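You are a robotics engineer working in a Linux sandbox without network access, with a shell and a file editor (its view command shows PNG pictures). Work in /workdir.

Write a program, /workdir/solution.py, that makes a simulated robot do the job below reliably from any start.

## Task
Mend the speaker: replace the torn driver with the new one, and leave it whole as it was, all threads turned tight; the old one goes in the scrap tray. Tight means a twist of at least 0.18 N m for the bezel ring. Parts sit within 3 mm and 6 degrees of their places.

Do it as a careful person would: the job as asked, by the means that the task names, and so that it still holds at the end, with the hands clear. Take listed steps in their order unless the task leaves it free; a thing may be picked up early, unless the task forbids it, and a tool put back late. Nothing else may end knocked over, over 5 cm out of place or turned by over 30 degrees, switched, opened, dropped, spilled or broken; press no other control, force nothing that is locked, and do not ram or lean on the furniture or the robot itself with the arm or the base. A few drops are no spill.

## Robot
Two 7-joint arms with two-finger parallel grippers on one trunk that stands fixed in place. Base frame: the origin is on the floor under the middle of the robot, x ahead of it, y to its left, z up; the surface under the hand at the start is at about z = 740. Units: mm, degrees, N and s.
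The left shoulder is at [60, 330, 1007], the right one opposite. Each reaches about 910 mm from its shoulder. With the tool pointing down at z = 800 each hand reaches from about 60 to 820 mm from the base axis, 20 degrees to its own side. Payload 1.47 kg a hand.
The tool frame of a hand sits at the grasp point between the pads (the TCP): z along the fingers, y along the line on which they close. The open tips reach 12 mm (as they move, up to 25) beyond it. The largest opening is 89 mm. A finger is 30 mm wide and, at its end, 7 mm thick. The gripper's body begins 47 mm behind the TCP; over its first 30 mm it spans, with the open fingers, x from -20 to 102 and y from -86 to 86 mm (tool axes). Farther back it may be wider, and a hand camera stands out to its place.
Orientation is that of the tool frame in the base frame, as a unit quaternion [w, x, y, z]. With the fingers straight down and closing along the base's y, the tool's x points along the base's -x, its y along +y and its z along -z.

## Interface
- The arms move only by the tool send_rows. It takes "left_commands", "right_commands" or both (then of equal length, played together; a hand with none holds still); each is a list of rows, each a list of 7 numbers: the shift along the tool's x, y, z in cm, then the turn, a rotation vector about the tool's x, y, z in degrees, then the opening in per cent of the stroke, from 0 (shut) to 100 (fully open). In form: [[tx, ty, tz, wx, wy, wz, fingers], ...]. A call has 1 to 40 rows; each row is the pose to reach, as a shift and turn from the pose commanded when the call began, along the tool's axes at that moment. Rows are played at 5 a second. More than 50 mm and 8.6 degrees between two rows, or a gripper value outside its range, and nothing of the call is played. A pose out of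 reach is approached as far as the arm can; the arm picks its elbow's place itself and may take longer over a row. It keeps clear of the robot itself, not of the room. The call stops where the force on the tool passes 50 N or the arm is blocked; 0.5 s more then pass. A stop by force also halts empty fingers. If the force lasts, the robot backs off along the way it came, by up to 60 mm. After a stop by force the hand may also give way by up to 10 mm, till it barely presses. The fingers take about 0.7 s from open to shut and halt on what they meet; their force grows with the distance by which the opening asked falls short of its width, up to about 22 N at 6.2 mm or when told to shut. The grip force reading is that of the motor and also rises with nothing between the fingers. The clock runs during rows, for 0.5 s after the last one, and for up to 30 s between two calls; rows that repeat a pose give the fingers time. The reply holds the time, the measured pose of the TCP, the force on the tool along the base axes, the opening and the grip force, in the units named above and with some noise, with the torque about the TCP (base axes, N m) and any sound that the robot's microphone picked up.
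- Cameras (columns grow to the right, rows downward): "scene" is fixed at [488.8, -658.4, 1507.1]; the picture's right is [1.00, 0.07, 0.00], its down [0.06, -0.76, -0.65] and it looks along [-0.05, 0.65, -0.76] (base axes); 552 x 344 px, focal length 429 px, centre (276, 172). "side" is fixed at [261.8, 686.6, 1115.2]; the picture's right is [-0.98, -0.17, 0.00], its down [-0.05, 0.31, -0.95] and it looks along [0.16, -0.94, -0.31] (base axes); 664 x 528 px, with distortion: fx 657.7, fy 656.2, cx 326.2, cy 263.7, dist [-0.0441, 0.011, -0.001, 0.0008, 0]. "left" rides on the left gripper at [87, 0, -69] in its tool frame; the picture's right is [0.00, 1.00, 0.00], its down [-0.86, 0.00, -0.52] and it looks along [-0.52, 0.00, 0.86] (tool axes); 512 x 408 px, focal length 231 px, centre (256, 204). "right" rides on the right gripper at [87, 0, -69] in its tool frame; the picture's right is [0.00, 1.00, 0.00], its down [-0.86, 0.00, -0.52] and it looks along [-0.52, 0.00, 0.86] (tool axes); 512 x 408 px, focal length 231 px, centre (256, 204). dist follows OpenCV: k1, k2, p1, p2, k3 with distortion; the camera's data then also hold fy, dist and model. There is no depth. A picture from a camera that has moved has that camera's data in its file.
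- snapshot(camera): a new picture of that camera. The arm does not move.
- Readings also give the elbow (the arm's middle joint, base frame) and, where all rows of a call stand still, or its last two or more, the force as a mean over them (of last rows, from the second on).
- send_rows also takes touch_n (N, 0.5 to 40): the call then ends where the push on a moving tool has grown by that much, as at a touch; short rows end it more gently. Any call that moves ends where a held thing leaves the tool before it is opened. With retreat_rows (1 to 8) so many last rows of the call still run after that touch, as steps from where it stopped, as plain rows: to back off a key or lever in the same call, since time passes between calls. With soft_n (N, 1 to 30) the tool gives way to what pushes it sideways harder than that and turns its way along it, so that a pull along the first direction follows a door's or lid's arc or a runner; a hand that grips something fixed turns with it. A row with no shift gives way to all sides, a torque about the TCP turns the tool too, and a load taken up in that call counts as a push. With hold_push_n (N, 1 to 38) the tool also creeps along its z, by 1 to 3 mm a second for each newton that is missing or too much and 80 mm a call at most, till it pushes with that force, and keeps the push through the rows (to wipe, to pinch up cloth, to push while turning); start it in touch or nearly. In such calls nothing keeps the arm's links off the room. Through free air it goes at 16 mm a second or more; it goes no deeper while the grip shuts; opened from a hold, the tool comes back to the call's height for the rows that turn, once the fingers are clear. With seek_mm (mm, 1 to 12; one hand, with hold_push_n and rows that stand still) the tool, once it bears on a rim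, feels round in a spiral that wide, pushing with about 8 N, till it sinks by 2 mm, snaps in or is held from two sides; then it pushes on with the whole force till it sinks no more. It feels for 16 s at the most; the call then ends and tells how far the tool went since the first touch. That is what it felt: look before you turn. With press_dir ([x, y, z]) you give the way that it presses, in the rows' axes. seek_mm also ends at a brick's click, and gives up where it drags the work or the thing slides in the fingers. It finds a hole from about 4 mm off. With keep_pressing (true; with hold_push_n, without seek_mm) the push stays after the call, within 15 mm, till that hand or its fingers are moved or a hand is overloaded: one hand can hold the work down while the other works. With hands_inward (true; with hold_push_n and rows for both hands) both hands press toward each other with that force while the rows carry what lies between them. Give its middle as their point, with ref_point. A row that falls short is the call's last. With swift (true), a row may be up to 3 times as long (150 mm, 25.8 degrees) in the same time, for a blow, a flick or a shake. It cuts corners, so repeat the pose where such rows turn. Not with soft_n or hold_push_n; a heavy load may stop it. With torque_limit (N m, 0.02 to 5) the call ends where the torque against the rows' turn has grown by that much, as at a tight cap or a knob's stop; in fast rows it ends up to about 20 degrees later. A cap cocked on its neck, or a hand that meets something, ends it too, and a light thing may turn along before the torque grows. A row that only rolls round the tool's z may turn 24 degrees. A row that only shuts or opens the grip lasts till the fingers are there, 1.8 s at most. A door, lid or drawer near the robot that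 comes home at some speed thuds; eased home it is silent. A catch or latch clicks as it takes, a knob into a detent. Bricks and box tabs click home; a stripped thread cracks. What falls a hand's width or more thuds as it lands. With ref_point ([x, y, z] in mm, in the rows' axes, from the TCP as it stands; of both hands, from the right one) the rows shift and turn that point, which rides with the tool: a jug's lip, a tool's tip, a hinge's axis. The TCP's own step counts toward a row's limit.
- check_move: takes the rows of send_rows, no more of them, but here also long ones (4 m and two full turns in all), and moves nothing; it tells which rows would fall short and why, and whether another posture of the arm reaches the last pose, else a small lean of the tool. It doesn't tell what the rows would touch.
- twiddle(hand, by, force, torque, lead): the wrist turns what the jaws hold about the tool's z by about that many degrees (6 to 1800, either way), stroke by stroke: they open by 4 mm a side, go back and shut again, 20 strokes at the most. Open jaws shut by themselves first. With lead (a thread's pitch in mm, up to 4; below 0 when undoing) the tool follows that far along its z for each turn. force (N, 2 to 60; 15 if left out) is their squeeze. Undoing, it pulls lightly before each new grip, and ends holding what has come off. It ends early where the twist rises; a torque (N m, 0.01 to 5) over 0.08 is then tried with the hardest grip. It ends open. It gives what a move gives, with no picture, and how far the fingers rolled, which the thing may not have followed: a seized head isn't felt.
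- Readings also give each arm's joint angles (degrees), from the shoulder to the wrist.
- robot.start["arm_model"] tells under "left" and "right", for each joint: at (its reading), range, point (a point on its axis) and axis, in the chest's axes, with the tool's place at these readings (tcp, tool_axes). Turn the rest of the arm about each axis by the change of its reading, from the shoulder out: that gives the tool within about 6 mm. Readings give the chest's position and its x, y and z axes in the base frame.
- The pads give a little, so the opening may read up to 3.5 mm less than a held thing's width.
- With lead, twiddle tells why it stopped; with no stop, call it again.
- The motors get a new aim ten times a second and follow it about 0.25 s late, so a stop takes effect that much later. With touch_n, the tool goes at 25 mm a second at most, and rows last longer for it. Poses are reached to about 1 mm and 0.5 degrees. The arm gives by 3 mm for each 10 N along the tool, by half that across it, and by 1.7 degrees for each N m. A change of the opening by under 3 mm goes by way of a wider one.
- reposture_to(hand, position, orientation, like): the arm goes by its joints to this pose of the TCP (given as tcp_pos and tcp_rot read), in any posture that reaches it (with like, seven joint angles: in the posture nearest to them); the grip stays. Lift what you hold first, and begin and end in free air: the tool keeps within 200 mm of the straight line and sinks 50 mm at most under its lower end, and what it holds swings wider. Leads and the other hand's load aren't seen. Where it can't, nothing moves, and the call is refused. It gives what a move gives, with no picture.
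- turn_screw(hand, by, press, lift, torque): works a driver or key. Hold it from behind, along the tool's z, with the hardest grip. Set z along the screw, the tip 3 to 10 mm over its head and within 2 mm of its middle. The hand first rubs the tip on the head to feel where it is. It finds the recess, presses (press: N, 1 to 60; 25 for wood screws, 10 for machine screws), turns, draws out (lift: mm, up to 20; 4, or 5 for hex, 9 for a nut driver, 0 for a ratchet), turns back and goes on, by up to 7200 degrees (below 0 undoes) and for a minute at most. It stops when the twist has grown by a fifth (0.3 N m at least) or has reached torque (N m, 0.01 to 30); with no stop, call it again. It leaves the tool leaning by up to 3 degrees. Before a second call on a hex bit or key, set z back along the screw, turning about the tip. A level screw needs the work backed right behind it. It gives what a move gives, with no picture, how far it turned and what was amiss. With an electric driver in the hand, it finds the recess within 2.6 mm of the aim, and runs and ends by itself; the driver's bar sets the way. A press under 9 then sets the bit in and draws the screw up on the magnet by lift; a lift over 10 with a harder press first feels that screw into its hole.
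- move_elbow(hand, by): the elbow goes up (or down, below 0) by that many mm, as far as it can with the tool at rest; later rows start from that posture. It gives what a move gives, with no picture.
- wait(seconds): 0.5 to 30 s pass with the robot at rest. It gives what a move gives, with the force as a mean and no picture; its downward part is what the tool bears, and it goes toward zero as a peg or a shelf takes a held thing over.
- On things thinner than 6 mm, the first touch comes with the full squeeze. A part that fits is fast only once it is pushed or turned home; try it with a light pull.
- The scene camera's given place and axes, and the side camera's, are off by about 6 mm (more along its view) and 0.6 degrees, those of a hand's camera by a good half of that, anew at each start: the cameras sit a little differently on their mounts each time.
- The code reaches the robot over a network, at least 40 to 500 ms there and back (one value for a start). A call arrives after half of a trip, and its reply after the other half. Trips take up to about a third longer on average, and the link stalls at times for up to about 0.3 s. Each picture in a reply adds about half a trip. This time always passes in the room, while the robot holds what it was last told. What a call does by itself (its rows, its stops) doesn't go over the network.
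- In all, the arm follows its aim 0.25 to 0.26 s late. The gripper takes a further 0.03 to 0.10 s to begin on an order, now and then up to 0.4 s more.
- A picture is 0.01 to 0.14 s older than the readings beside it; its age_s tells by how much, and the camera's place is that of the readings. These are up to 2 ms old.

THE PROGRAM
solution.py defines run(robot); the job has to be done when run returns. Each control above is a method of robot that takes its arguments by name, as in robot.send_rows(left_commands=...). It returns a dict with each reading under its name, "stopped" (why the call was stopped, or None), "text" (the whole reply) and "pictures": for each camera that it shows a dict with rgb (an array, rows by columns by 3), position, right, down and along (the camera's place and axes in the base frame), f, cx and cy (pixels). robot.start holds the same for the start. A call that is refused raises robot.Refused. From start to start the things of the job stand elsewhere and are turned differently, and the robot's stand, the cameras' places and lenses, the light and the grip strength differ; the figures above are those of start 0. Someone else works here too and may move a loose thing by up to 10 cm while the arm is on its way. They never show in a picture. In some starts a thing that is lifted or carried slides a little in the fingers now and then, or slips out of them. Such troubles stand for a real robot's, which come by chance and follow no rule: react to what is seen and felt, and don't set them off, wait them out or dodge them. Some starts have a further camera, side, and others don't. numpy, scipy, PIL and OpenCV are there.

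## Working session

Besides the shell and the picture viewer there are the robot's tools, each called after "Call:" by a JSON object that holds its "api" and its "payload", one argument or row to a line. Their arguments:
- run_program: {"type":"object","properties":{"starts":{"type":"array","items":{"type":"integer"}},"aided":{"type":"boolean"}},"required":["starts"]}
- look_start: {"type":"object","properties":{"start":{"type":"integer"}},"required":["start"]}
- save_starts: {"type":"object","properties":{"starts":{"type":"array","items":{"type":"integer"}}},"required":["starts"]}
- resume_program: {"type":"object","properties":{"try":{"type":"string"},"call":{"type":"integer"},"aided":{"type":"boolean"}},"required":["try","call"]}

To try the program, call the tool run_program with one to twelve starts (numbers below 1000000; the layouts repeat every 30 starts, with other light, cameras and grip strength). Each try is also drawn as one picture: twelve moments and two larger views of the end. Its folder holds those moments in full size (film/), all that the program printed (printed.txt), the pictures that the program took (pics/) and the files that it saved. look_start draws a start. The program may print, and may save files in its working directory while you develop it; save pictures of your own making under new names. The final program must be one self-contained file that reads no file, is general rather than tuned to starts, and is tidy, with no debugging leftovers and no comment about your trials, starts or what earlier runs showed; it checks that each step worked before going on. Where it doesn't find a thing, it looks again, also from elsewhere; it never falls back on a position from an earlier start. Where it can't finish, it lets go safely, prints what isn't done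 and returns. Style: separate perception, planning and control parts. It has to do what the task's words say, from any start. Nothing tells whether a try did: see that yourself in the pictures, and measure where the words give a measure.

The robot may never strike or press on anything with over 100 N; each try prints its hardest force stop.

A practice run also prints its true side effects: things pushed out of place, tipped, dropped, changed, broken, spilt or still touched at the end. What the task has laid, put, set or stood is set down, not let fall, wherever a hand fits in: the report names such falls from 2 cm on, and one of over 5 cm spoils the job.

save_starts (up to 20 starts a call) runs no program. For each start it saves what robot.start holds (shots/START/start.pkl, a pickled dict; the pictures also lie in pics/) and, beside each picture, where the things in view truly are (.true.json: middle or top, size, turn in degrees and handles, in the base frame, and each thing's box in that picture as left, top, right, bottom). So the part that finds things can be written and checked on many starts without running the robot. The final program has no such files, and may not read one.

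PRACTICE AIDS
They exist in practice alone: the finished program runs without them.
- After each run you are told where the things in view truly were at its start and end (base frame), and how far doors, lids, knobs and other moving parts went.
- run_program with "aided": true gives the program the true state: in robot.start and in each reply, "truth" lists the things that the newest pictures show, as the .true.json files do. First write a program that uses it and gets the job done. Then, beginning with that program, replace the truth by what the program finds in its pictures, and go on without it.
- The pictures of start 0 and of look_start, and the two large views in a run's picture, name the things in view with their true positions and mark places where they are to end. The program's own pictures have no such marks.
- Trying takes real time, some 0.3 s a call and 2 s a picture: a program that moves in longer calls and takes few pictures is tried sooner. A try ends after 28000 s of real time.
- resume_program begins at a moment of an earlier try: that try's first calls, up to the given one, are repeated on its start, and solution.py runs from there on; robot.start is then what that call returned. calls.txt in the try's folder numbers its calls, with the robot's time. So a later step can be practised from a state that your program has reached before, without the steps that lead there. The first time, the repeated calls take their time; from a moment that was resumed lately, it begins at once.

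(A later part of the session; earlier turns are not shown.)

View /workdir/view/m_scene.png

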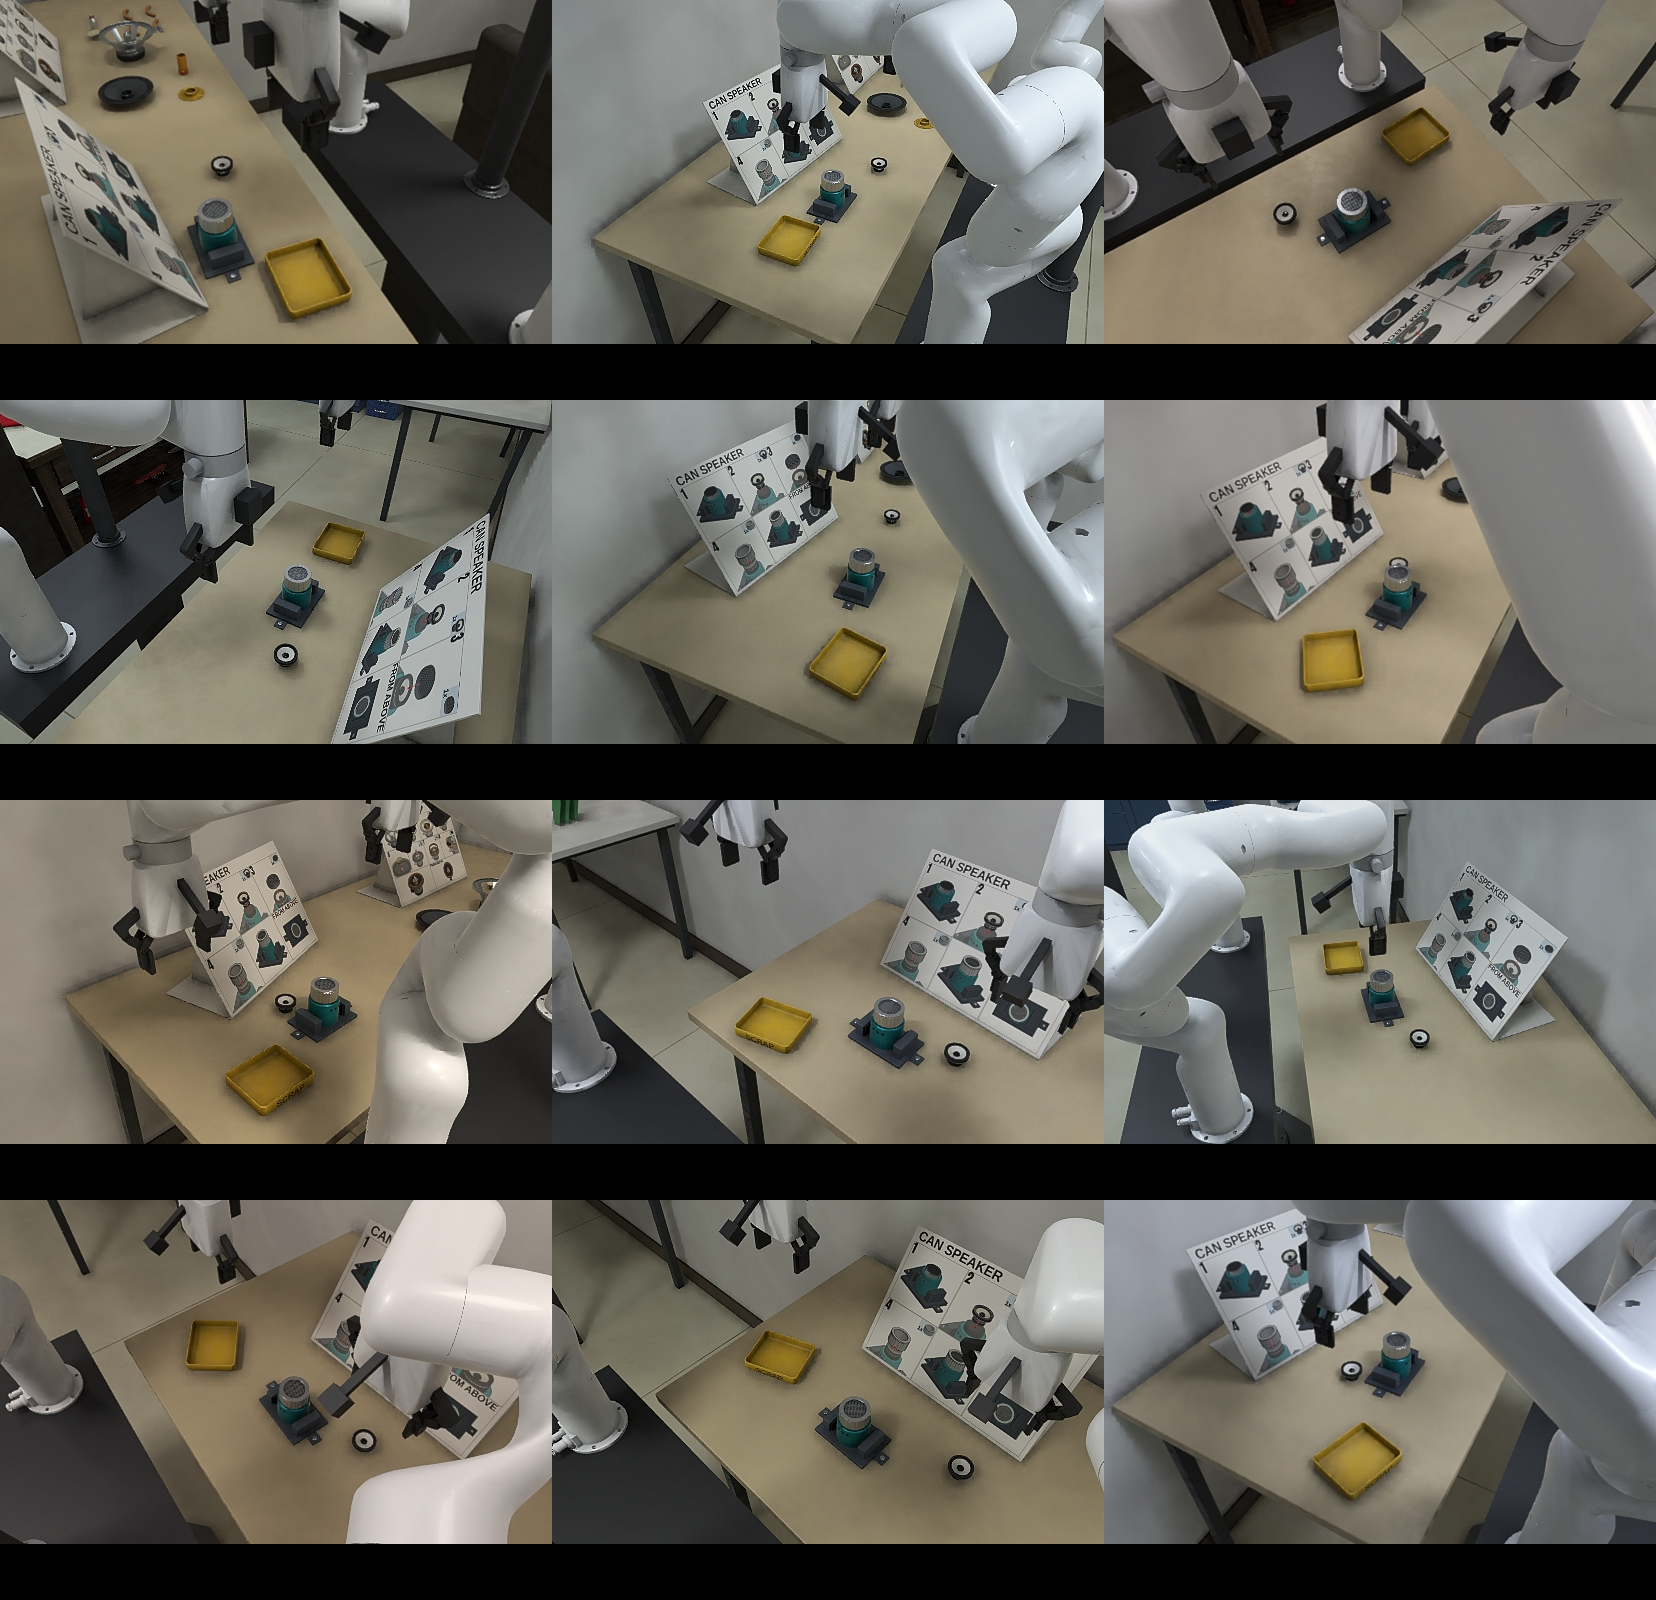

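View /workdir/view/m_right.png

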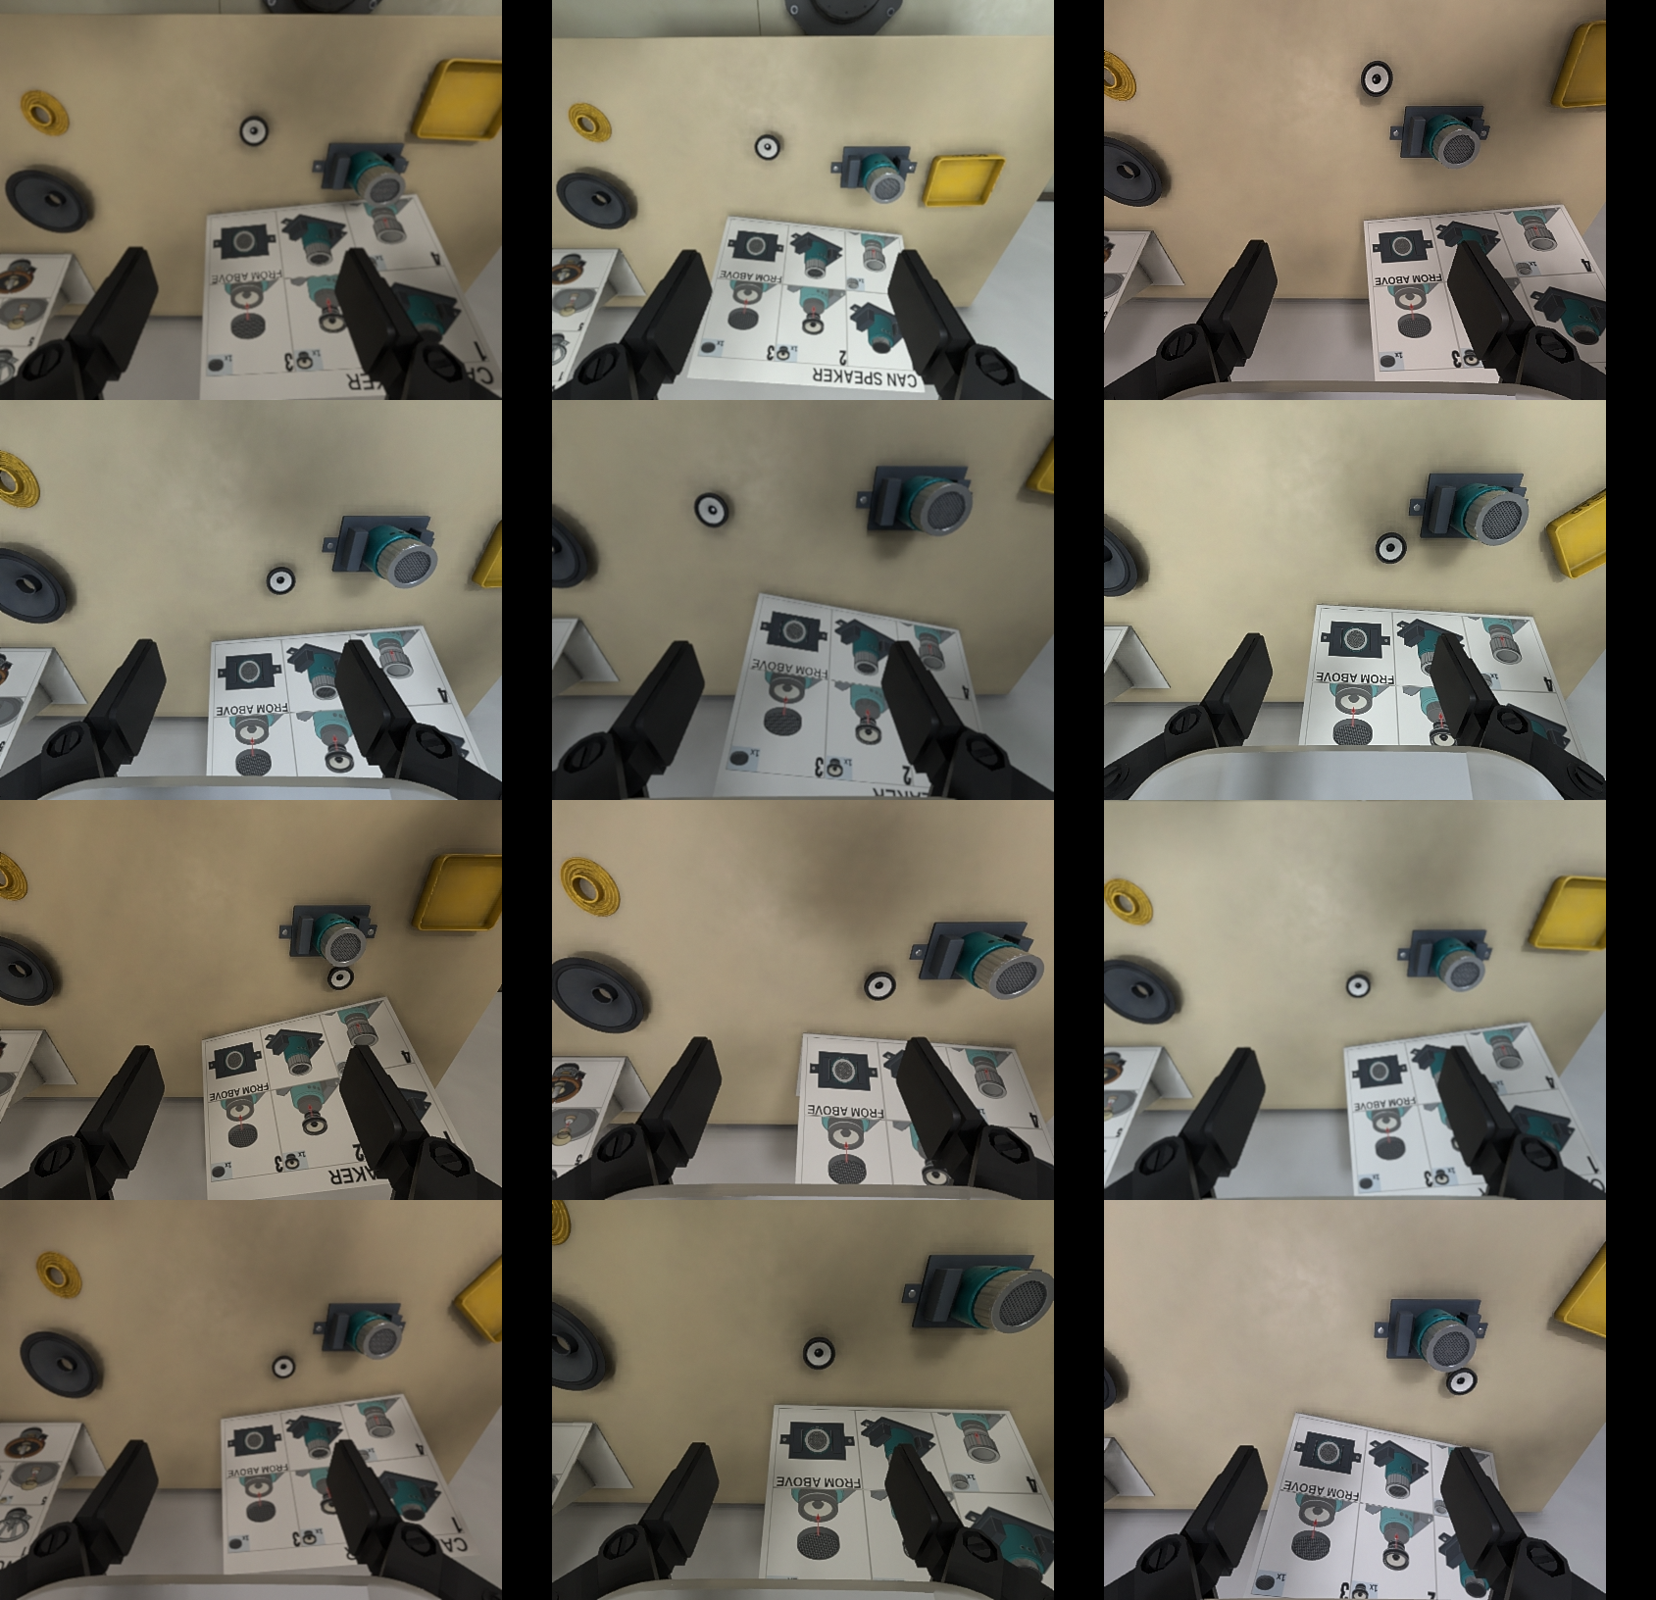

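```bash
cd /workdir; cat > truth.py <<'E'
import json,glob,pickle
def truth(s):
    T={}
    for f in glob.glob(f'/workdir/shots/{s}/pics/*.true.json'):
        for t in json.load(open(f))['things']: T[t['name']]=t
    return T
def start(s): return pickle.load(open(f'/workdir/shots/{s}/start.pkl','rb'))
E
python3 -c "
from truth import *
import numpy as np
for s in range(30):
    T=truth(s); d=start(s)
    c=np.array(T['bezel ring']['centre'])
    g=lambda n:( (np.array(T[n]['centre'])-c)[:2].astype(int).tolist(), int(T[n]['yaw'])) if n in T else None
    print(s,c.astype(int).tolist(),'drv',g('driver'),'tray',g('scrap tray'),'leaf',g('leaflet'),len(d['pictures']),round(d['pictures']['right']['f']),round(d['pictures']['left']['f']),d['pictures']['right']['rgb'].shape, 'dist' in d['pictures']['right'], d['right_gripper_width'])
"
python3 -c "
from PIL import Image
from truth import *
a=Image.fromarray(start(0)['pictures']['side']['rgb']).crop((0,110,400,450)).resize((1200,1020),Image.LANCZOS); a.save('view/a.png')
"
```

```text
0 [510, -60, 820] drv ([56, -246], -153) tray ([-120, 128], -90) leaf ([218, -1], -90) 4 231 231 (408, 512, 3) False 88.8
1 [460, -60, 820] drv ([-69, -196], -47) tray ([-113, 133], -92) leaf ([178, -72], -83) 4 231 231 (408, 512, 3) False 89.0
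2 [460, -10, 820] drv ([-50, -210], -54) tray ([26, 181], -88) leaf ([243, -124], -98) 4 231 231 (408, 512, 3) False 88.9
3 [410, 90, 820] drv ([-86, -117], 122) tray ([-104, 234], -86) leaf ([265, 88], -84) 4 231 231 (408, 512, 3) False 88.7
4 [460, 40, 820] drv ([54, -153], 143) tray ([6, 240], -86) leaf ([276, -65], -84) 4 231 231 (408, 512, 3) False 89.0
5 [410, 40, 820] drv ([13, -303], -140) tray ([-61, 230], -99) leaf ([301, -65], -102) 4 231 231 (408, 512, 3) False 88.7
6 [410, -60, 820] drv ([57, -113], -88) tray ([29, 211], -51) leaf ([281, -37], -94) 4 231 231 (408, 512, 3) False 88.9
7 [410, 90, 820] drv ([82, 33], -105) tray ([-62, 209], -90) leaf ([286, -28], -73) 4 231 231 (408, 512, 3) False 88.6
8 [510, -60, 820] drv ([48, -133], -9) tray ([-129, 195], -74) leaf ([274, -54], -95) 4 231 231 (408, 512, 3) False 88.9
9 [460, -60, 820] drv ([56, -160], 77) tray ([-71, 211], -93) leaf None 4 231 231 (408, 512, 3) False 88.8
10 [460, -10, 820] drv ([72, -142], 116) tray ([-55, 240], -126) leaf ([273, -58], -81) 4 231 231 (408, 512, 3) False 88.7
11 [410, -60, 820] drv ([79, -201], 56) tray ([36, 254], -70) leaf ([281, -68], -91) 4 231 231 (408, 512, 3) False 88.8
12 [460, 40, 820] drv ([78, 61], 57) tray ([-54, 255], -107) leaf ([299, -48], -104) 4 231 231 (408, 512, 3) False 88.7
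13 [460, 90, 820] drv ([8, -160], 149) tray ([-103, 246], -86) leaf None 4 231 231 (408, 512, 3) False 88.9
14 [410, -60, 820] drv ([97, -72], -136) tray ([-80, 279], -93) leaf ([298, 93], -75) 4 231 231 (408, 512, 3) False 89.1
15 [460, 40, 820] drv ([27, -267], -8) tray ([53, 190], -115) leaf None 4 231 231 (408, 512, 3) False 88.6
16 [510, -60, 820] drv ([59, -134], 119) tray ([-72, 190], -83) leaf ([286, 97], -104) 4 231 231 (408, 512, 3) False 88.9
17 [410, -60, 820] drv ([15, -149], -120) tray ([-58, 175], -84) leaf ([247, 90], -86) 4 231 231 (408, 512, 3) False 88.5
18 [410, 40, 820] drv ([99, 34], -40) tray ([-78, 213], -119) leaf ([295, 65], -101) 4 231 231 (408, 512, 3) False 89.0
19 [510, 40, 820] drv ([42, -124], -56) tray ([-46, 267], -113) leaf None 4 231 231 (408, 512, 3) False 88.8
20 [410, -60, 820] drv ([24, -132], -161) tray ([-56, 187], -63) leaf ([258, -69], -96) 4 231 231 (408, 512, 3) False 88.9
21 [410, -60, 820] drv ([11, -140], 24) tray ([-21, 210], -58) leaf ([243, 87], -98) 4 231 231 (408, 512, 3) False 88.7
22 [510, -10, 820] drv ([-116, -189], 17) tray ([-23, 200], -59) leaf None 4 231 231 (408, 512, 3) False 88.7
23 [410, -110, 820] drv ([-49, -188], 163) tray ([-122, 197], -100) leaf None 4 231 231 (408, 512, 3) False 88.5
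24 [410, 90, 820] drv ([-90, -159], -133) tray ([14, 174], -98) leaf ([272, 23], -103) 4 231 231 (408, 512, 3) False 89.1
25 [560, -110, 820] drv ([-54, -138], 119) tray ([-67, 196], -106) leaf ([284, 65], -76) 4 231 231 (408, 512, 3) False 88.6
26 [410, -10, 820] drv ([-55, -151], -80) tray ([-57, 208], -66) leaf ([256, 55], -102) 4 231 231 (408, 512, 3) False 88.8
27 [460, -10, 820] drv ([79, -81], 174) tray ([-96, 185], -97) leaf ([291, 82], -77) 4 231 231 (408, 512, 3) False 88.7
28 [460, -60, 820] drv ([-97, 60], 105) tray ([-34, 279], -95) leaf ([173, 20], -89) 4 231 231 (408, 512, 3) False 88.9
29 [410, -110, 820] drv ([79, 16], 101) tray ([-62, 182], -120) leaf ([233, 39], -94) 4 231 231 (408, 512, 3) False 88.6
```

View /workdir/view/a.png

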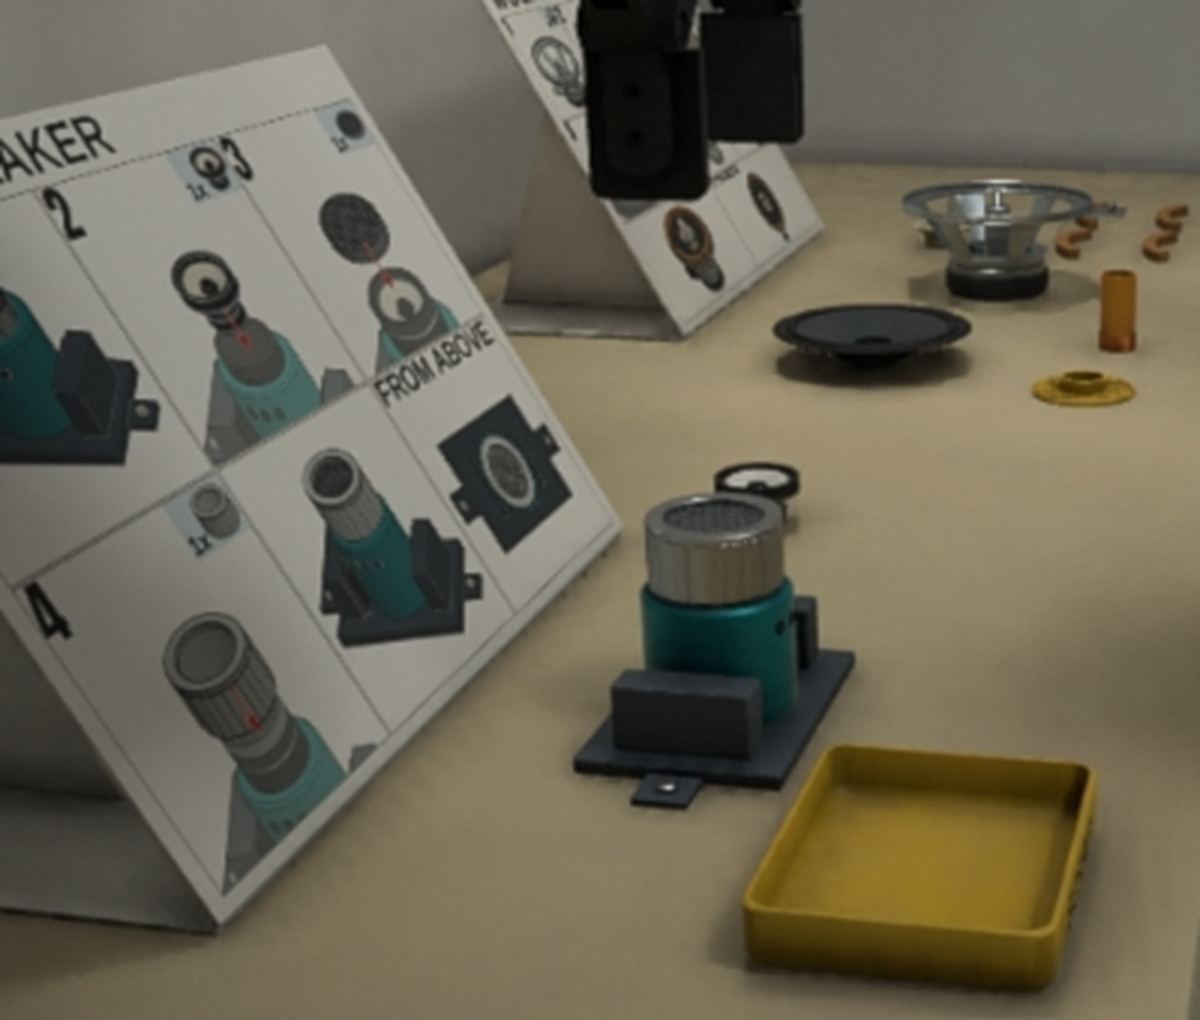

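```bash
cd /workdir; cat > lib0.py <<'E'
import numpy as np, pickle, time
from scipy.spatial.transform import Rotation as Rot
np.set_printoptions(precision=2, suppress=True)
def down(yaw=0.0):
    return Rot.from_euler('z', yaw, degrees=True).as_matrix() @ np.diag([-1.0, 1.0, -1.0])
class Arm:
    def __init__(s, robot, hand):
        s.robot, s.hand, s.last = robot, hand, robot.start
        s.opening = min(100, robot.start[hand+'_gripper_width']/0.889)
        s.n=0
    def pose(s):
        w,x,y,z = s.last[s.hand+'_tcp_rot']
        return np.array(s.last[s.hand+'_tcp_pos'],float), Rot.from_quat([x,y,z,w]).as_matrix()
    def log(s, tag):
        r=s.last; h=s.hand; p,R=s.pose()
        print(f"{tag}: t={r['time_s']} p={p} yaw={np.degrees(np.arctan2(-R[1,0],-R[0,0])):.1f} z={R[:2,2]*57.3} F={r[h+'_contact_force']} M={r[h+'_moment']} w={r[h+'_gripper_width']} g={r[h+'_grip_force']} stop={r['stopped']} pics={list(r.get('pictures',{}))}")
    def rows(s, rows, tag='', **kw):
        s.last = s.robot.send_rows(**{s.hand+'_commands': rows}, **kw); s.log(tag); return s.last
    def move(s, p=None, R=None, opening=None, step=30, turn=8, tag='move', hold=1, **kw):
        p0,R0 = s.pose()
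        p = p0 if p is None else np.array(p,float); R = R0 if R is None else R
        if opening is not None: s.opening = opening
        d = R0.T@(p-p0); w = Rot.from_matrix(R0.T@R).as_rotvec(degrees=True)
        n = max(1,int(np.ceil(max(np.linalg.norm(d)/step, np.linalg.norm(w)/turn))))
        n = min(n,40-hold)
        rows=[[*(d*k/n/10),*(w*k/n),s.opening] for k in list(range(1,n+1))+[n]*hold]
        return s.rows([[float(v) for v in r] for r in rows], tag, **kw)
    def grip(s, opening, n=2, **kw):
        s.opening=opening
        return s.rows([[0,0,0,0,0,0,opening]]*n,'grip',**kw)
    def snap(s, name, cam=None):
        cam=cam or s.hand
        r=s.robot.snapshot(camera=cam)
        pickle.dump(r,open(f'{name}.pkl','wb'))
        return r
def truth(r):
    return {t['name']:t for t in (r['truth'] if isinstance(r['truth'],list) else r['truth']['things'])}
E
cat > exp.py <<'E'
def run(robot):
    print(robot.start.keys()); print([m for m in dir(robot) if not m.startswith('_')])
    T=truth(robot.start)
    c=np.array(T['bezel ring']['centre']); d=np.array(T['driver']['centre'])
    a=Arm(robot,'right')
    r=a.move([d[0]-20,d[1],860],down()); print(r['text']); print(r.keys())
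    a.snap('drv1')
    a.move([d[0],d[1],790],down()); r=a.snap('drv2'); print(r['text']); print(r.keys())
    a.move([d[0],d[1],800],down()@Rot.from_euler('y',-30,degrees=True).as_matrix()); a.snap('drv3')
    a.move([d[0],d[1],900],down())
    a.move([c[0]+20,c[1],920],down()); a.snap('sp1')
    a.move([c[0],c[1],865],down()); a.snap('sp2')
    a.move([c[0],c[1],820],down(),step=10); a.snap('sp3')
    a.grip(0,3)
    a.last=robot.twiddle(hand='right',by=-180,force=25,lead=-2); a.log('tw'); print(a.last['text'])
    a.snap('sp4')
    a.last=robot.twiddle(hand='right',by=-1080,force=25,lead=-2); a.log('tw'); print(a.last['text'])
    r=a.snap('sp5'); print(truth(r))
E
cat lib0.py exp.py > solution.py
```

```text
(no output)
```

Call:
{"api": "run_program", "payload": {
  "starts": [0],
  "aided": true
}}

```text
start 0: the program ran to its end; ended at 114 s after 18 calls; force stops 0; side effects: can ring is still touched; picture: runs/003_start0/film.png
truly, at the start (base frame, mm): driver middle [566.0, -306.0, 754.0], turned -153.0 degrees; round grille middle [510.0, -60.0, 828.0], turned -90.0 degrees; bezel ring middle [510.0, -60.0, 820.0], turned -90.0 degrees; torn driver middle [510.0, -60.0, 810.0], turned -90.0 degrees; can scrap top [390.0, 68.0, 744.0], turned -90.0 degrees; scrap tray middle [390.0, 68.0, 752.0], turned -90.0 degrees; leaflet middle [728.0, -61.0, 873.0], turned -90.0 degrees
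truly, at the end (base frame, mm): driver middle [566.0, -306.0, 754.0], turned -153.0 degrees; round grille middle [510.0, -60.0, 828.0], turned -90.0 degrees; bezel ring middle [510.0, -60.0, 832.0], turned -40.0 degrees; torn driver middle [510.0, -60.0, 810.0], turned -90.0 degrees; can scrap top [390.0, 68.0, 744.0], turned -90.0 degrees; scrap tray middle [390.0, 68.0, 752.0], turned -90.0 degrees; leaflet middle [728.0, -61.0, 873.0], turned -90.0 degrees
.9, 373.5, 1297.7]
right_tcp_pos: [510.4, -59.8, 825.2]
right_tcp_rot: [0.002, 0.008, 1.0, 0.001]
right_contact_force: [-0.8, -0.1, 0.0]
right_mean force: [-0.22, 0.02, -0.24]
right_moment: [0.02, -0.03, 0.0]
right_gripper_width: 72.8
right_grip_force: 0.0
right_joint angles: [149.1, -53.3, -104.8, 110.4, -57.9, 66.3, -111.4]
right_elbow: [297.2, -411.0, 1172.0]
chest position: [-0.1, -0.1, 1007.1]
chest axes: [[1.0, 0.0, 0.0], [0.0, 1.0, 0.0], [0.0, 0.0, 1.0]]
fingers rolled: -180.0
strokes: 3
tw: t=113.7 p=[510.  -60.4 836.7] yaw=49.3 z=[-0.36 -0.04] F=[0.4, -0.3, 0.5] M=[0.03, 0.0, -0.01] w=58.8 g=21.9 stop=it has come off its thread and is still held pics=[]
time_s: 113.7
left_tcp_pos: [437.4, 151.0, 1033.3]
left_tcp_rot: [0.0, 0.0, 1.0, 0.0]
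left_contact_force: [0.0, -0.6, 0.8]
left_moment: [-0.01, -0.02, 0.03]
left_gripper_width: 88.9
left_grip_force: 0.1
left_joint angles: [65.8, -15.0, -36.1, 118.4, -9.1, 74.0, -146.8]
left_elbow: [75.9, 373.5, 1297.7]
right_tcp_pos: [510.0, -60.4, 836.7]
right_tcp_rot: [-0.003, -0.417, 0.909, 0.001]
right_contact_force: [0.4, -0.3, 0.5]
right_moment: [0.03, 0.0, -0.01]
right_gripper_width: 58.8
right_grip_force: 21.9
right_joint angles: [146.6, -65.8, -94.5, 108.5, -67.8, 78.8, -157.5]
right_elbow: [315.1, -436.0, 1125.2]
chest position: [-0.1, -0.1, 1007.1]
chest axes: [[1.0, 0.0, 0.0], [0.0, 1.0, 0.0], [0.0, 0.0, 1.0]]
fingers rolled: -950.0
strokes: 6
stopped: it has come off its thread and is still held
{'driver': {'name': 'driver', 'centre': [566.0, -306.0, 754.0], 'size': [48.0, 48.0, 28.0], 'yaw': -153.0, 'tilt': 0, 'foot_top_z': [740.0, 768.0]}, 'round grille': {'name': 'round grille', 'centre': [510.0, -60.0, 828.0], 'size': [48.0, 48.0, 8.0], 'yaw': -90.0, 'tilt': 0, 'foot_top_z': [824.0, 832.0]}, 'bezel ring': {'name': 'bezel ring', 'centre': [510.0, -60.0, 832.0], 'size': [59.0, 59.0, 30.0], 'yaw': -40.0, 'tilt': 0, 'foot_top_z': [817.0, 847.0]}, 'torn driver': {'name': 'torn driver', 'centre': [510.0, -60.0, 810.0], 'size': [48.0, 48.0, 28.0], 'yaw': -90.0, 'tilt': 0, 'foot_top_z': [796.0, 824.0]}, 'can scrap': {'name': 'can scrap', 'top': [390.0, 68.0, 744.0], 'size': [124.0, 104.0], 'yaw': -90.0}, 'scrap tray': {'name': 'scrap tray', 'centre': [390.0, 68.0, 752.0], 'size': [130.0, 110.0, 25.0], 'yaw': -90.0, 'tilt': 0, 'foot_top_z': [740.0, 765.0]}, 'leaflet': {'name': 'leaflet', 'centre': [728.0, -61.0, 873.0], 'size': [420.0, 193.0, 265.0], 'yaw': -90.0, 'tilt': 0, 'foot_top_z': [740.0, 1005.0]}}
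```

```bash
cd /workdir; ls runs/003_start0 runs/003_start0/*/; grep -vE '^(left_|right_|chest)' runs/003_start0/printed.txt | cut -c1-400 | head -40; cat runs/003_start0/calls.txt | cut -c1-200
cat > mont.py <<'E'
import sys,pickle,numpy as np
from PIL import Image
def load(f):
    if f.endswith('.pkl'):
        r=pickle.load(open(f,'rb')); return Image.fromarray(list(r['pictures'].values())[0]['rgb'])
    return Image.open(f).convert('RGB')
def mont(files,out='view/a.png',cols=3,scale=1.0,crop=None):
    ims=[load(f) if isinstance(f,str) else (Image.fromarray(f) if isinstance(f,np.ndarray) else f) for f in files]
    if crop: ims=[i.crop(crop) for i in ims]
    ims=[i.resize((int(i.width*scale),int(i.height*scale)),Image.LANCZOS) for i in ims]
    w=max(i.width for i in ims);h=max(i.height for i in ims)
    M=Image.new('RGB',(w*min(cols,len(ims)),h*((len(ims)+cols-1)//cols)))
    for k,i in enumerate(ims): M.paste(i,((k%cols)*w,(k//cols)*h))
    M.save(out if out.startswith('/') else '/workdir/'+out)
E
```

```text
runs/003_start0:
calls.txt
drv1.pkl
drv2.pkl
drv3.pkl
film
film.png
pics
printed.txt
solution.py
sp1.pkl
sp2.pkl
sp3.pkl
sp4.pkl
sp5.pkl

runs/003_start0/film/:
00_0s.png
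01_0s.png
02_6s.png
03_6s.png
04_12s.png
05_12s.png
06_42s.png
07_42s.png
08_114s.png
09_114s.png
10_114s.png
11_114s.png

runs/003_start0/pics/:
000_left.json
000_left.png
000_right.json
000_right.png
000_scene.json
000_scene.png
000_side.json
000_side.png
002_right.json
002_right.png
004_right.json
004_right.png
007_right.json
007_right.png
010_right.json
010_right.png
013_right.json
013_right.png
015_right.json
015_right.png
019_right.json
019_right.png
022_right.json
022_right.png
dict_keys(['stopped', 'text', 'time_s', 'left_tcp_pos', 'left_tcp_rot', 'left_contact_force', 'left_moment', 'left_gripper_width', 'left_grip_force', 'left_joint angles', 'left_elbow', 'right_tcp_pos', 'right_tcp_rot', 'right_contact_force', 'right_moment', 'right_gripper_width', 'right_grip_force', 'right_joint angles', 'right_elbow', 'chest position', 'chest axes', 'truth', 'pictures', 'arm_mode
['Refused', 'start']
move: t=2.8 p=[ 546.4 -306.4  860.6] yaw=0.1 z=[-0.11 -0.  ] F=[0.9, -0.6, -0.5] M=[-0.06, -0.02, 0.02] w=88.8 g=0.1 stop=None pics=[]
time_s: 2.8
right joints allow a turn about the tool's z of: [350.0, -40.0]
dict_keys(['stopped', 'text', 'time_s', 'left_tcp_pos', 'left_tcp_rot', 'left_contact_force', 'left_moment', 'left_gripper_width', 'left_grip_force', 'left_joint angles', 'left_elbow', 'right_tcp_pos', 'right_tcp_rot', 'right_contact_force', 'right_moment', 'right_gripper_width', 'right_grip_force', 'right_joint angles', 'right_elbow', "right joints allow a turn about the tool's z of", 'chest posi
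move: t=4.4 p=[ 563.8 -305.7  789.1] yaw=0.1 z=[0. 0.] F=[0.2, 0.0, 0.0] M=[-0.02, -0.02, 0.0] w=88.8 g=0.0 stop=None pics=[]
taken
dict_keys(['stopped', 'text', 'taken', 'truth', 'pictures'])
move: t=6.1 p=[ 567.3 -306.4  800.6] yaw=-0.6 z=[28.76 -0.26] F=[0.5, 0.9, 0.7] M=[-0.01, -0.02, 0.02] w=88.8 g=0.0 stop=None pics=[]
move: t=7.9 p=[ 567.9 -306.1  900. ] yaw=0.5 z=[-0.11 -0.  ] F=[0.0, -0.7, -0.6] M=[0.01, 0.05, 0.01] w=88.8 g=0.0 stop=None pics=[]
move: t=10.5 p=[529.1 -59.6 920.5] yaw=-0.2 z=[-0.12 -0.23] F=[-0.1, -0.2, -0.2] M=[-0.02, 0.0, 0.02] w=88.8 g=0.0 stop=None pics=[]
move: t=11.9 p=[510.9 -59.2 863.2] yaw=-0.2 z=[0.23 0.34] F=[0.6, -0.1, -0.7] M=[-0.01, 0.01, 0.03] w=88.8 g=0.0 stop=None pics=[]
move: t=13.8 p=[509.6 -60.3 820.3] yaw=0.1 z=[ 0.11 -0.11] F=[-0.2, 0.1, 0.4] M=[0.0, 0.0, 0.0] w=88.8 g=0.0 stop=None pics=[]
grip: t=16.3 p=[510.4 -59.9 824.5] yaw=0.1 z=[0.23 0.  ] F=[-0.9, -2.9, 8.0] M=[-0.04, 0.09, -0.12] w=59.0 g=21.6 stop=None pics=[]
tw: t=41.8 p=[510.4 -59.8 825.2] yaw=-0.9 z=[0.23 0.11] F=[-0.8, -0.1, 0.0] M=[0.02, -0.03, 0.0] w=72.8 g=0.0 stop=None pics=[]
time_s: 41.8
fingers rolled: -180.0
strokes: 3
tw: t=113.7 p=[510.  -60.4 836.7] yaw=49.3 z=[-0.36 -0.04] F=[0.4, -0.3, 0.5] M=[0.03, 0.0, -0.01] w=58.8 g=21.9 stop=it has come off its thread and is still held pics=[]
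time_s: 113.7
fingers rolled: -950.0
strokes: 6
stopped: it has come off its thread and is still held
{'driver': {'name': 'driver', 'centre': [566.0, -306.0, 754.0], 'size': [48.0, 48.0, 28.0], 'yaw': -153.0, 'tilt': 0, 'foot_top_z': [740.0, 768.0]}, 'round grille': {'name': 'round grille', 'centre': [510.0, -60.0, 828.0], 'size': [48.0, 48.0, 8.0], 'yaw': -90.0, 'tilt': 0, 'foot_top_z': [824.0, 832.0]}, 'bezel ring': {'name': 'bezel ring', 'centre': [510.0, -60.0, 832.0], 'size': [59.0, 59.0, 30.
1 2.8 s send_rows
2 2.9 s snapshot
3 4.4 s send_rows
4 4.5 s snapshot
5 6.1 s send_rows
6 6.2 s snapshot
7 7.9 s send_rows
8 10.5 s send_rows
9 10.6 s snapshot
10 11.9 s send_rows
11 12.0 s snapshot
12 13.8 s send_rows
13 13.9 s snapshot
14 16.3 s send_rows
15 41.8 s twiddle
16 41.9 s snapshot
17 113.7 s twiddle
18 113.8 s snapshot
```

```bash
cd /workdir; python3 -c "
from mont import *
R='runs/003_start0/'
mont([R+n+'.pkl' for n in ['drv1','drv2','drv3','sp1','sp2','sp3','sp4','sp5']],cols=3,scale=1.1)"
```

```text
(no output)
```

View /workdir/view/a.png

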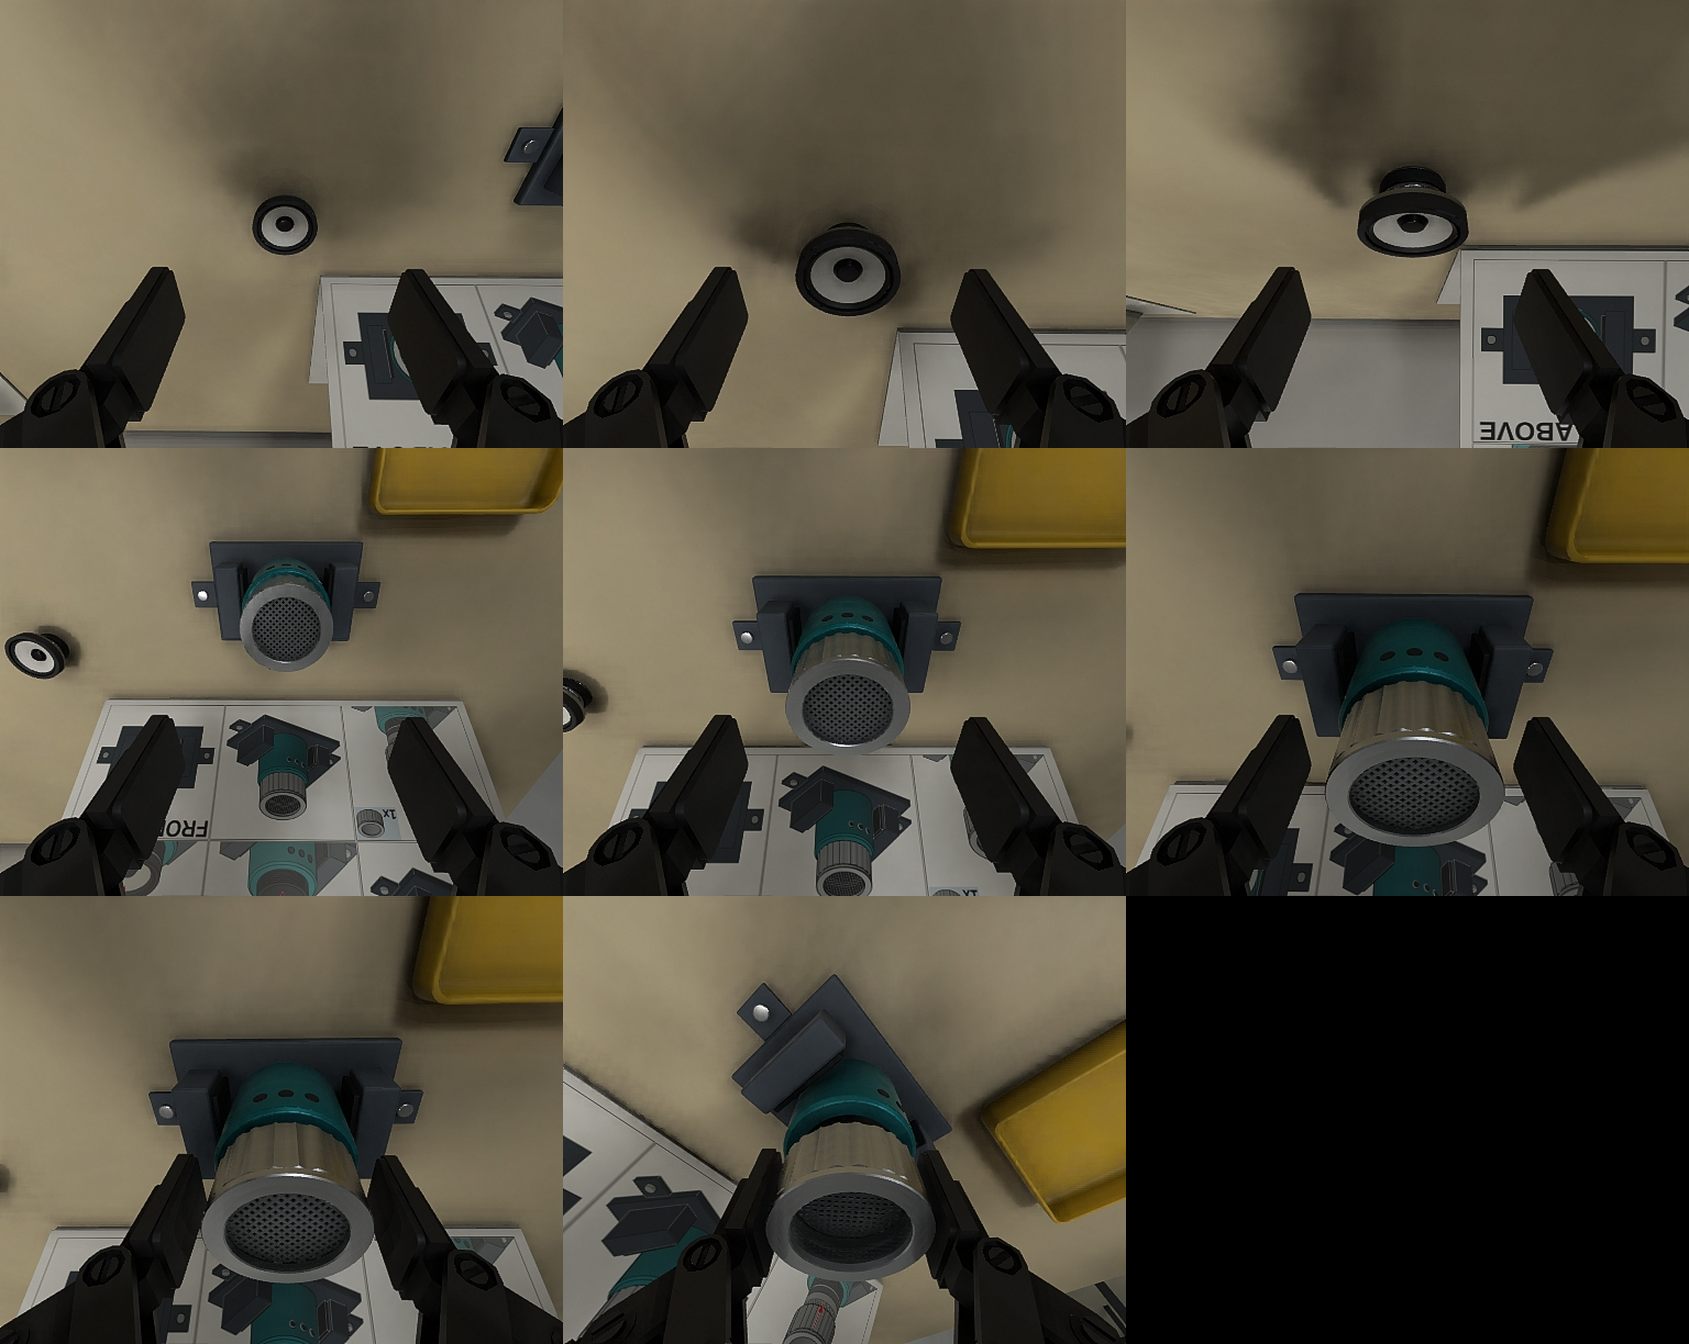

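```bash
cd /workdir; cat > exp.py <<'E'
def run(robot):
    c=np.array([510,-60,820.]); 
    a=Arm(robot,'right'); a.opening=0
    p,R=a.pose()
    a.move([c[0],c[1],875],R,step=8); a.snap('r1')
    a.move([400,-220,880],down()); a.snap('r2')
    a.move([400,-220,790],down())
    a.move([400,-220,740],down(),step=3,touch_n=3); print(a.last['text'][-300:])
    a.grip(80,3); a.grip(100,2); r=a.snap('r3'); print(truth(r).get('bezel ring'))
    a.move([400,-220,810],down()); a.snap('r4')
    # tip reach against opening
    a.move([400,-330,800],down())
    for o in [100,85,70,60,54,40,0]:
        a.move([400,-330,775],down(),opening=o,hold=4)
        a.move([400,-330,745],down(),step=1.0,touch_n=2,tag=f'TOUCH {o}')
        a.last=robot.wait(seconds=0.5); a.log('   w'); print(a.last['right_mean force'])
        a.snap(f'f{o}')
    a.move([400,-330,880],down(),opening=100)
    a.move([c[0],c[1],880],down()); a.snap('g1')
    a.move([c[0],c[1],845],down()); a.snap('g2')
    a.move([c[0]-20,c[1],850],down()@Rot.from_euler('y',-35,degrees=True).as_matrix()); a.snap('g3')
    a.move([c[0],c[1],880],down()); 
E
cat lib0.py exp.py > solution.py
```

```text
(no output)
```

Call:
{"api": "resume_program", "payload": {
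  "try": "003_start0",
  "call": 18,
  "aided": true
}}

```text
start 0: the program ran to its end; ended at 178 s after 48 calls; force stops 0; side effects: none; picture: runs/004_start0/film.png
truly, at the start (base frame, mm): driver middle [566.0, -306.0, 754.0], turned -153.0 degrees; round grille middle [510.0, -60.0, 828.0], turned -90.0 degrees; bezel ring middle [510.0, -60.0, 820.0], turned -90.0 degrees; torn driver middle [510.0, -60.0, 810.0], turned -90.0 degrees; can scrap top [390.0, 68.0, 744.0], turned -90.0 degrees; scrap tray middle [390.0, 68.0, 752.0], turned -90.0 degrees; leaflet middle [728.0, -61.0, 873.0], turned -90.0 degrees
truly, at the end (base frame, mm): driver middle [566.0, -306.0, 754.0], turned -153.0 degrees; round grille middle [510.0, -60.0, 828.0], turned -90.0 degrees; bezel ring middle [400.0, -220.0, 755.0], turned -91.0 degrees; torn driver middle [510.0, -60.0, 810.0], turned -90.0 degrees; can scrap top [390.0, 68.0, 744.0], turned -90.0 degrees; leaflet middle [728.0, -61.0, 873.0], turned -90.0 degrees; scrap tray middle [390.0, 68.0, 752.0], turned -90.0 degrees
23] F=[0.0, -0.3, 0.2] M=[0.01, -0.02, 0.04] w=53.2 g=0.3 stop=None pics=[]
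[0.2, 0.06, -0.09]
move: t=151.7 p=[ 399.2 -330.1  774.1] yaw=-0.1 z=[0.   0.11] F=[-0.5, -0.2, 0.2] M=[-0.02, -0.01, 0.05] w=48.0 g=0.1 stop=None pics=[]
TOUCH 54: t=155.2 p=[ 399.4 -330.2  763.1] yaw=-0.1 z=[0.   0.11] F=[-0.7, 0.0, 0.6] M=[0.0, -0.04, 0.01] w=48.0 g=0.1 stop=stopped in row 14 (right hand): the force on the tool changed by as much as was asked; the commanded pose now lies on the row's line, as far along as the tool got pics=[]
   w: t=156.2 p=[ 399.4 -330.2  763.1] yaw=-0.1 z=[0.   0.11] F=[-0.4, -0.9, 0.9] M=[0.04, 0.0, 0.0] w=48.0 g=0.0 stop=None pics=[]
[0.08, 0.0, 0.44]
move: t=158.0 p=[ 399.4 -330.1  774.9] yaw=-0.1 z=[0.   0.11] F=[-0.5, 0.1, 0.3] M=[-0.04, 0.0, -0.01] w=35.1 g=0.0 stop=None pics=[]
TOUCH 40: t=161.2 p=[ 399.7 -329.7  764.6] yaw=-0.1 z=[0. 0.] F=[0.0, -0.3, 0.1] M=[-0.03, 0.01, -0.02] w=35.1 g=0.0 stop=stopped in row 13 (right hand): the force on the tool changed by as much as was asked; the commanded pose now lies on the row's line, as far along as the tool got pics=[]
   w: t=162.2 p=[ 399.7 -329.7  764.6] yaw=-0.1 z=[0.   0.11] F=[-0.2, -0.1, -0.1] M=[0.02, 0.0, 0.04] w=35.1 g=0.2 stop=None pics=[]
[0.03, 0.09, 0.4]
move: t=164.0 p=[ 399.8 -330.1  775.2] yaw=-0.1 z=[0.   0.11] F=[0.1, -0.2, -0.8] M=[0.0, -0.04, 0.0] w=0.0 g=17.2 stop=None pics=[]
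TOUCH 0: t=167.3 p=[ 400.3 -330.4  764.5] yaw=0.2 z=[ 0.   -0.23] F=[-0.9, -0.3, -0.6] M=[0.01, -0.02, 0.01] w=0.0 g=17.4 stop=stopped in row 14 (right hand): the force on the tool changed by as much as was asked; the commanded pose now lies on the row's line, as far along as the tool got pics=[]
   w: t=168.4 p=[ 400.3 -330.3  764.5] yaw=0.2 z=[ 0.   -0.23] F=[-0.1, 0.0, 0.4] M=[0.01, 0.02, 0.0] w=0.0 g=17.5 stop=None pics=[]
[0.01, -0.14, -0.1]
move: t=170.2 p=[ 400.  -328.9  879.1] yaw=0.1 z=[ 0.   -0.23] F=[0.6, 0.7, 0.7] M=[0.03, 0.01, 0.0] w=88.8 g=0.0 stop=None pics=[]
move: t=173.0 p=[509.8 -59.5 882.9] yaw=-0.0 z=[0.11 0.23] F=[0.3, -0.4, 0.1] M=[0.02, 0.02, -0.05] w=88.8 g=0.0 stop=None pics=[]
move: t=174.3 p=[510.9 -61.4 844.1] yaw=-0.0 z=[0.   0.11] F=[0.9, -0.8, -0.1] M=[0.01, 0.01, -0.01] w=88.8 g=0.1 stop=None pics=[]
move: t=176.3 p=[489.5 -60.9 849.8] yaw=0.1 z=[32.79  0.14] F=[0.4, -0.9, 0.2] M=[0.01, -0.05, 0.01] w=88.8 g=0.0 stop=None pics=[]
move: t=178.2 p=[510.9 -59.8 880.5] yaw=-0.3 z=[ 0.11 -0.23] F=[-0.2, -1.1, -0.1] M=[0.08, 0.01, 0.02] w=88.8 g=0.2 stop=None pics=[]
```

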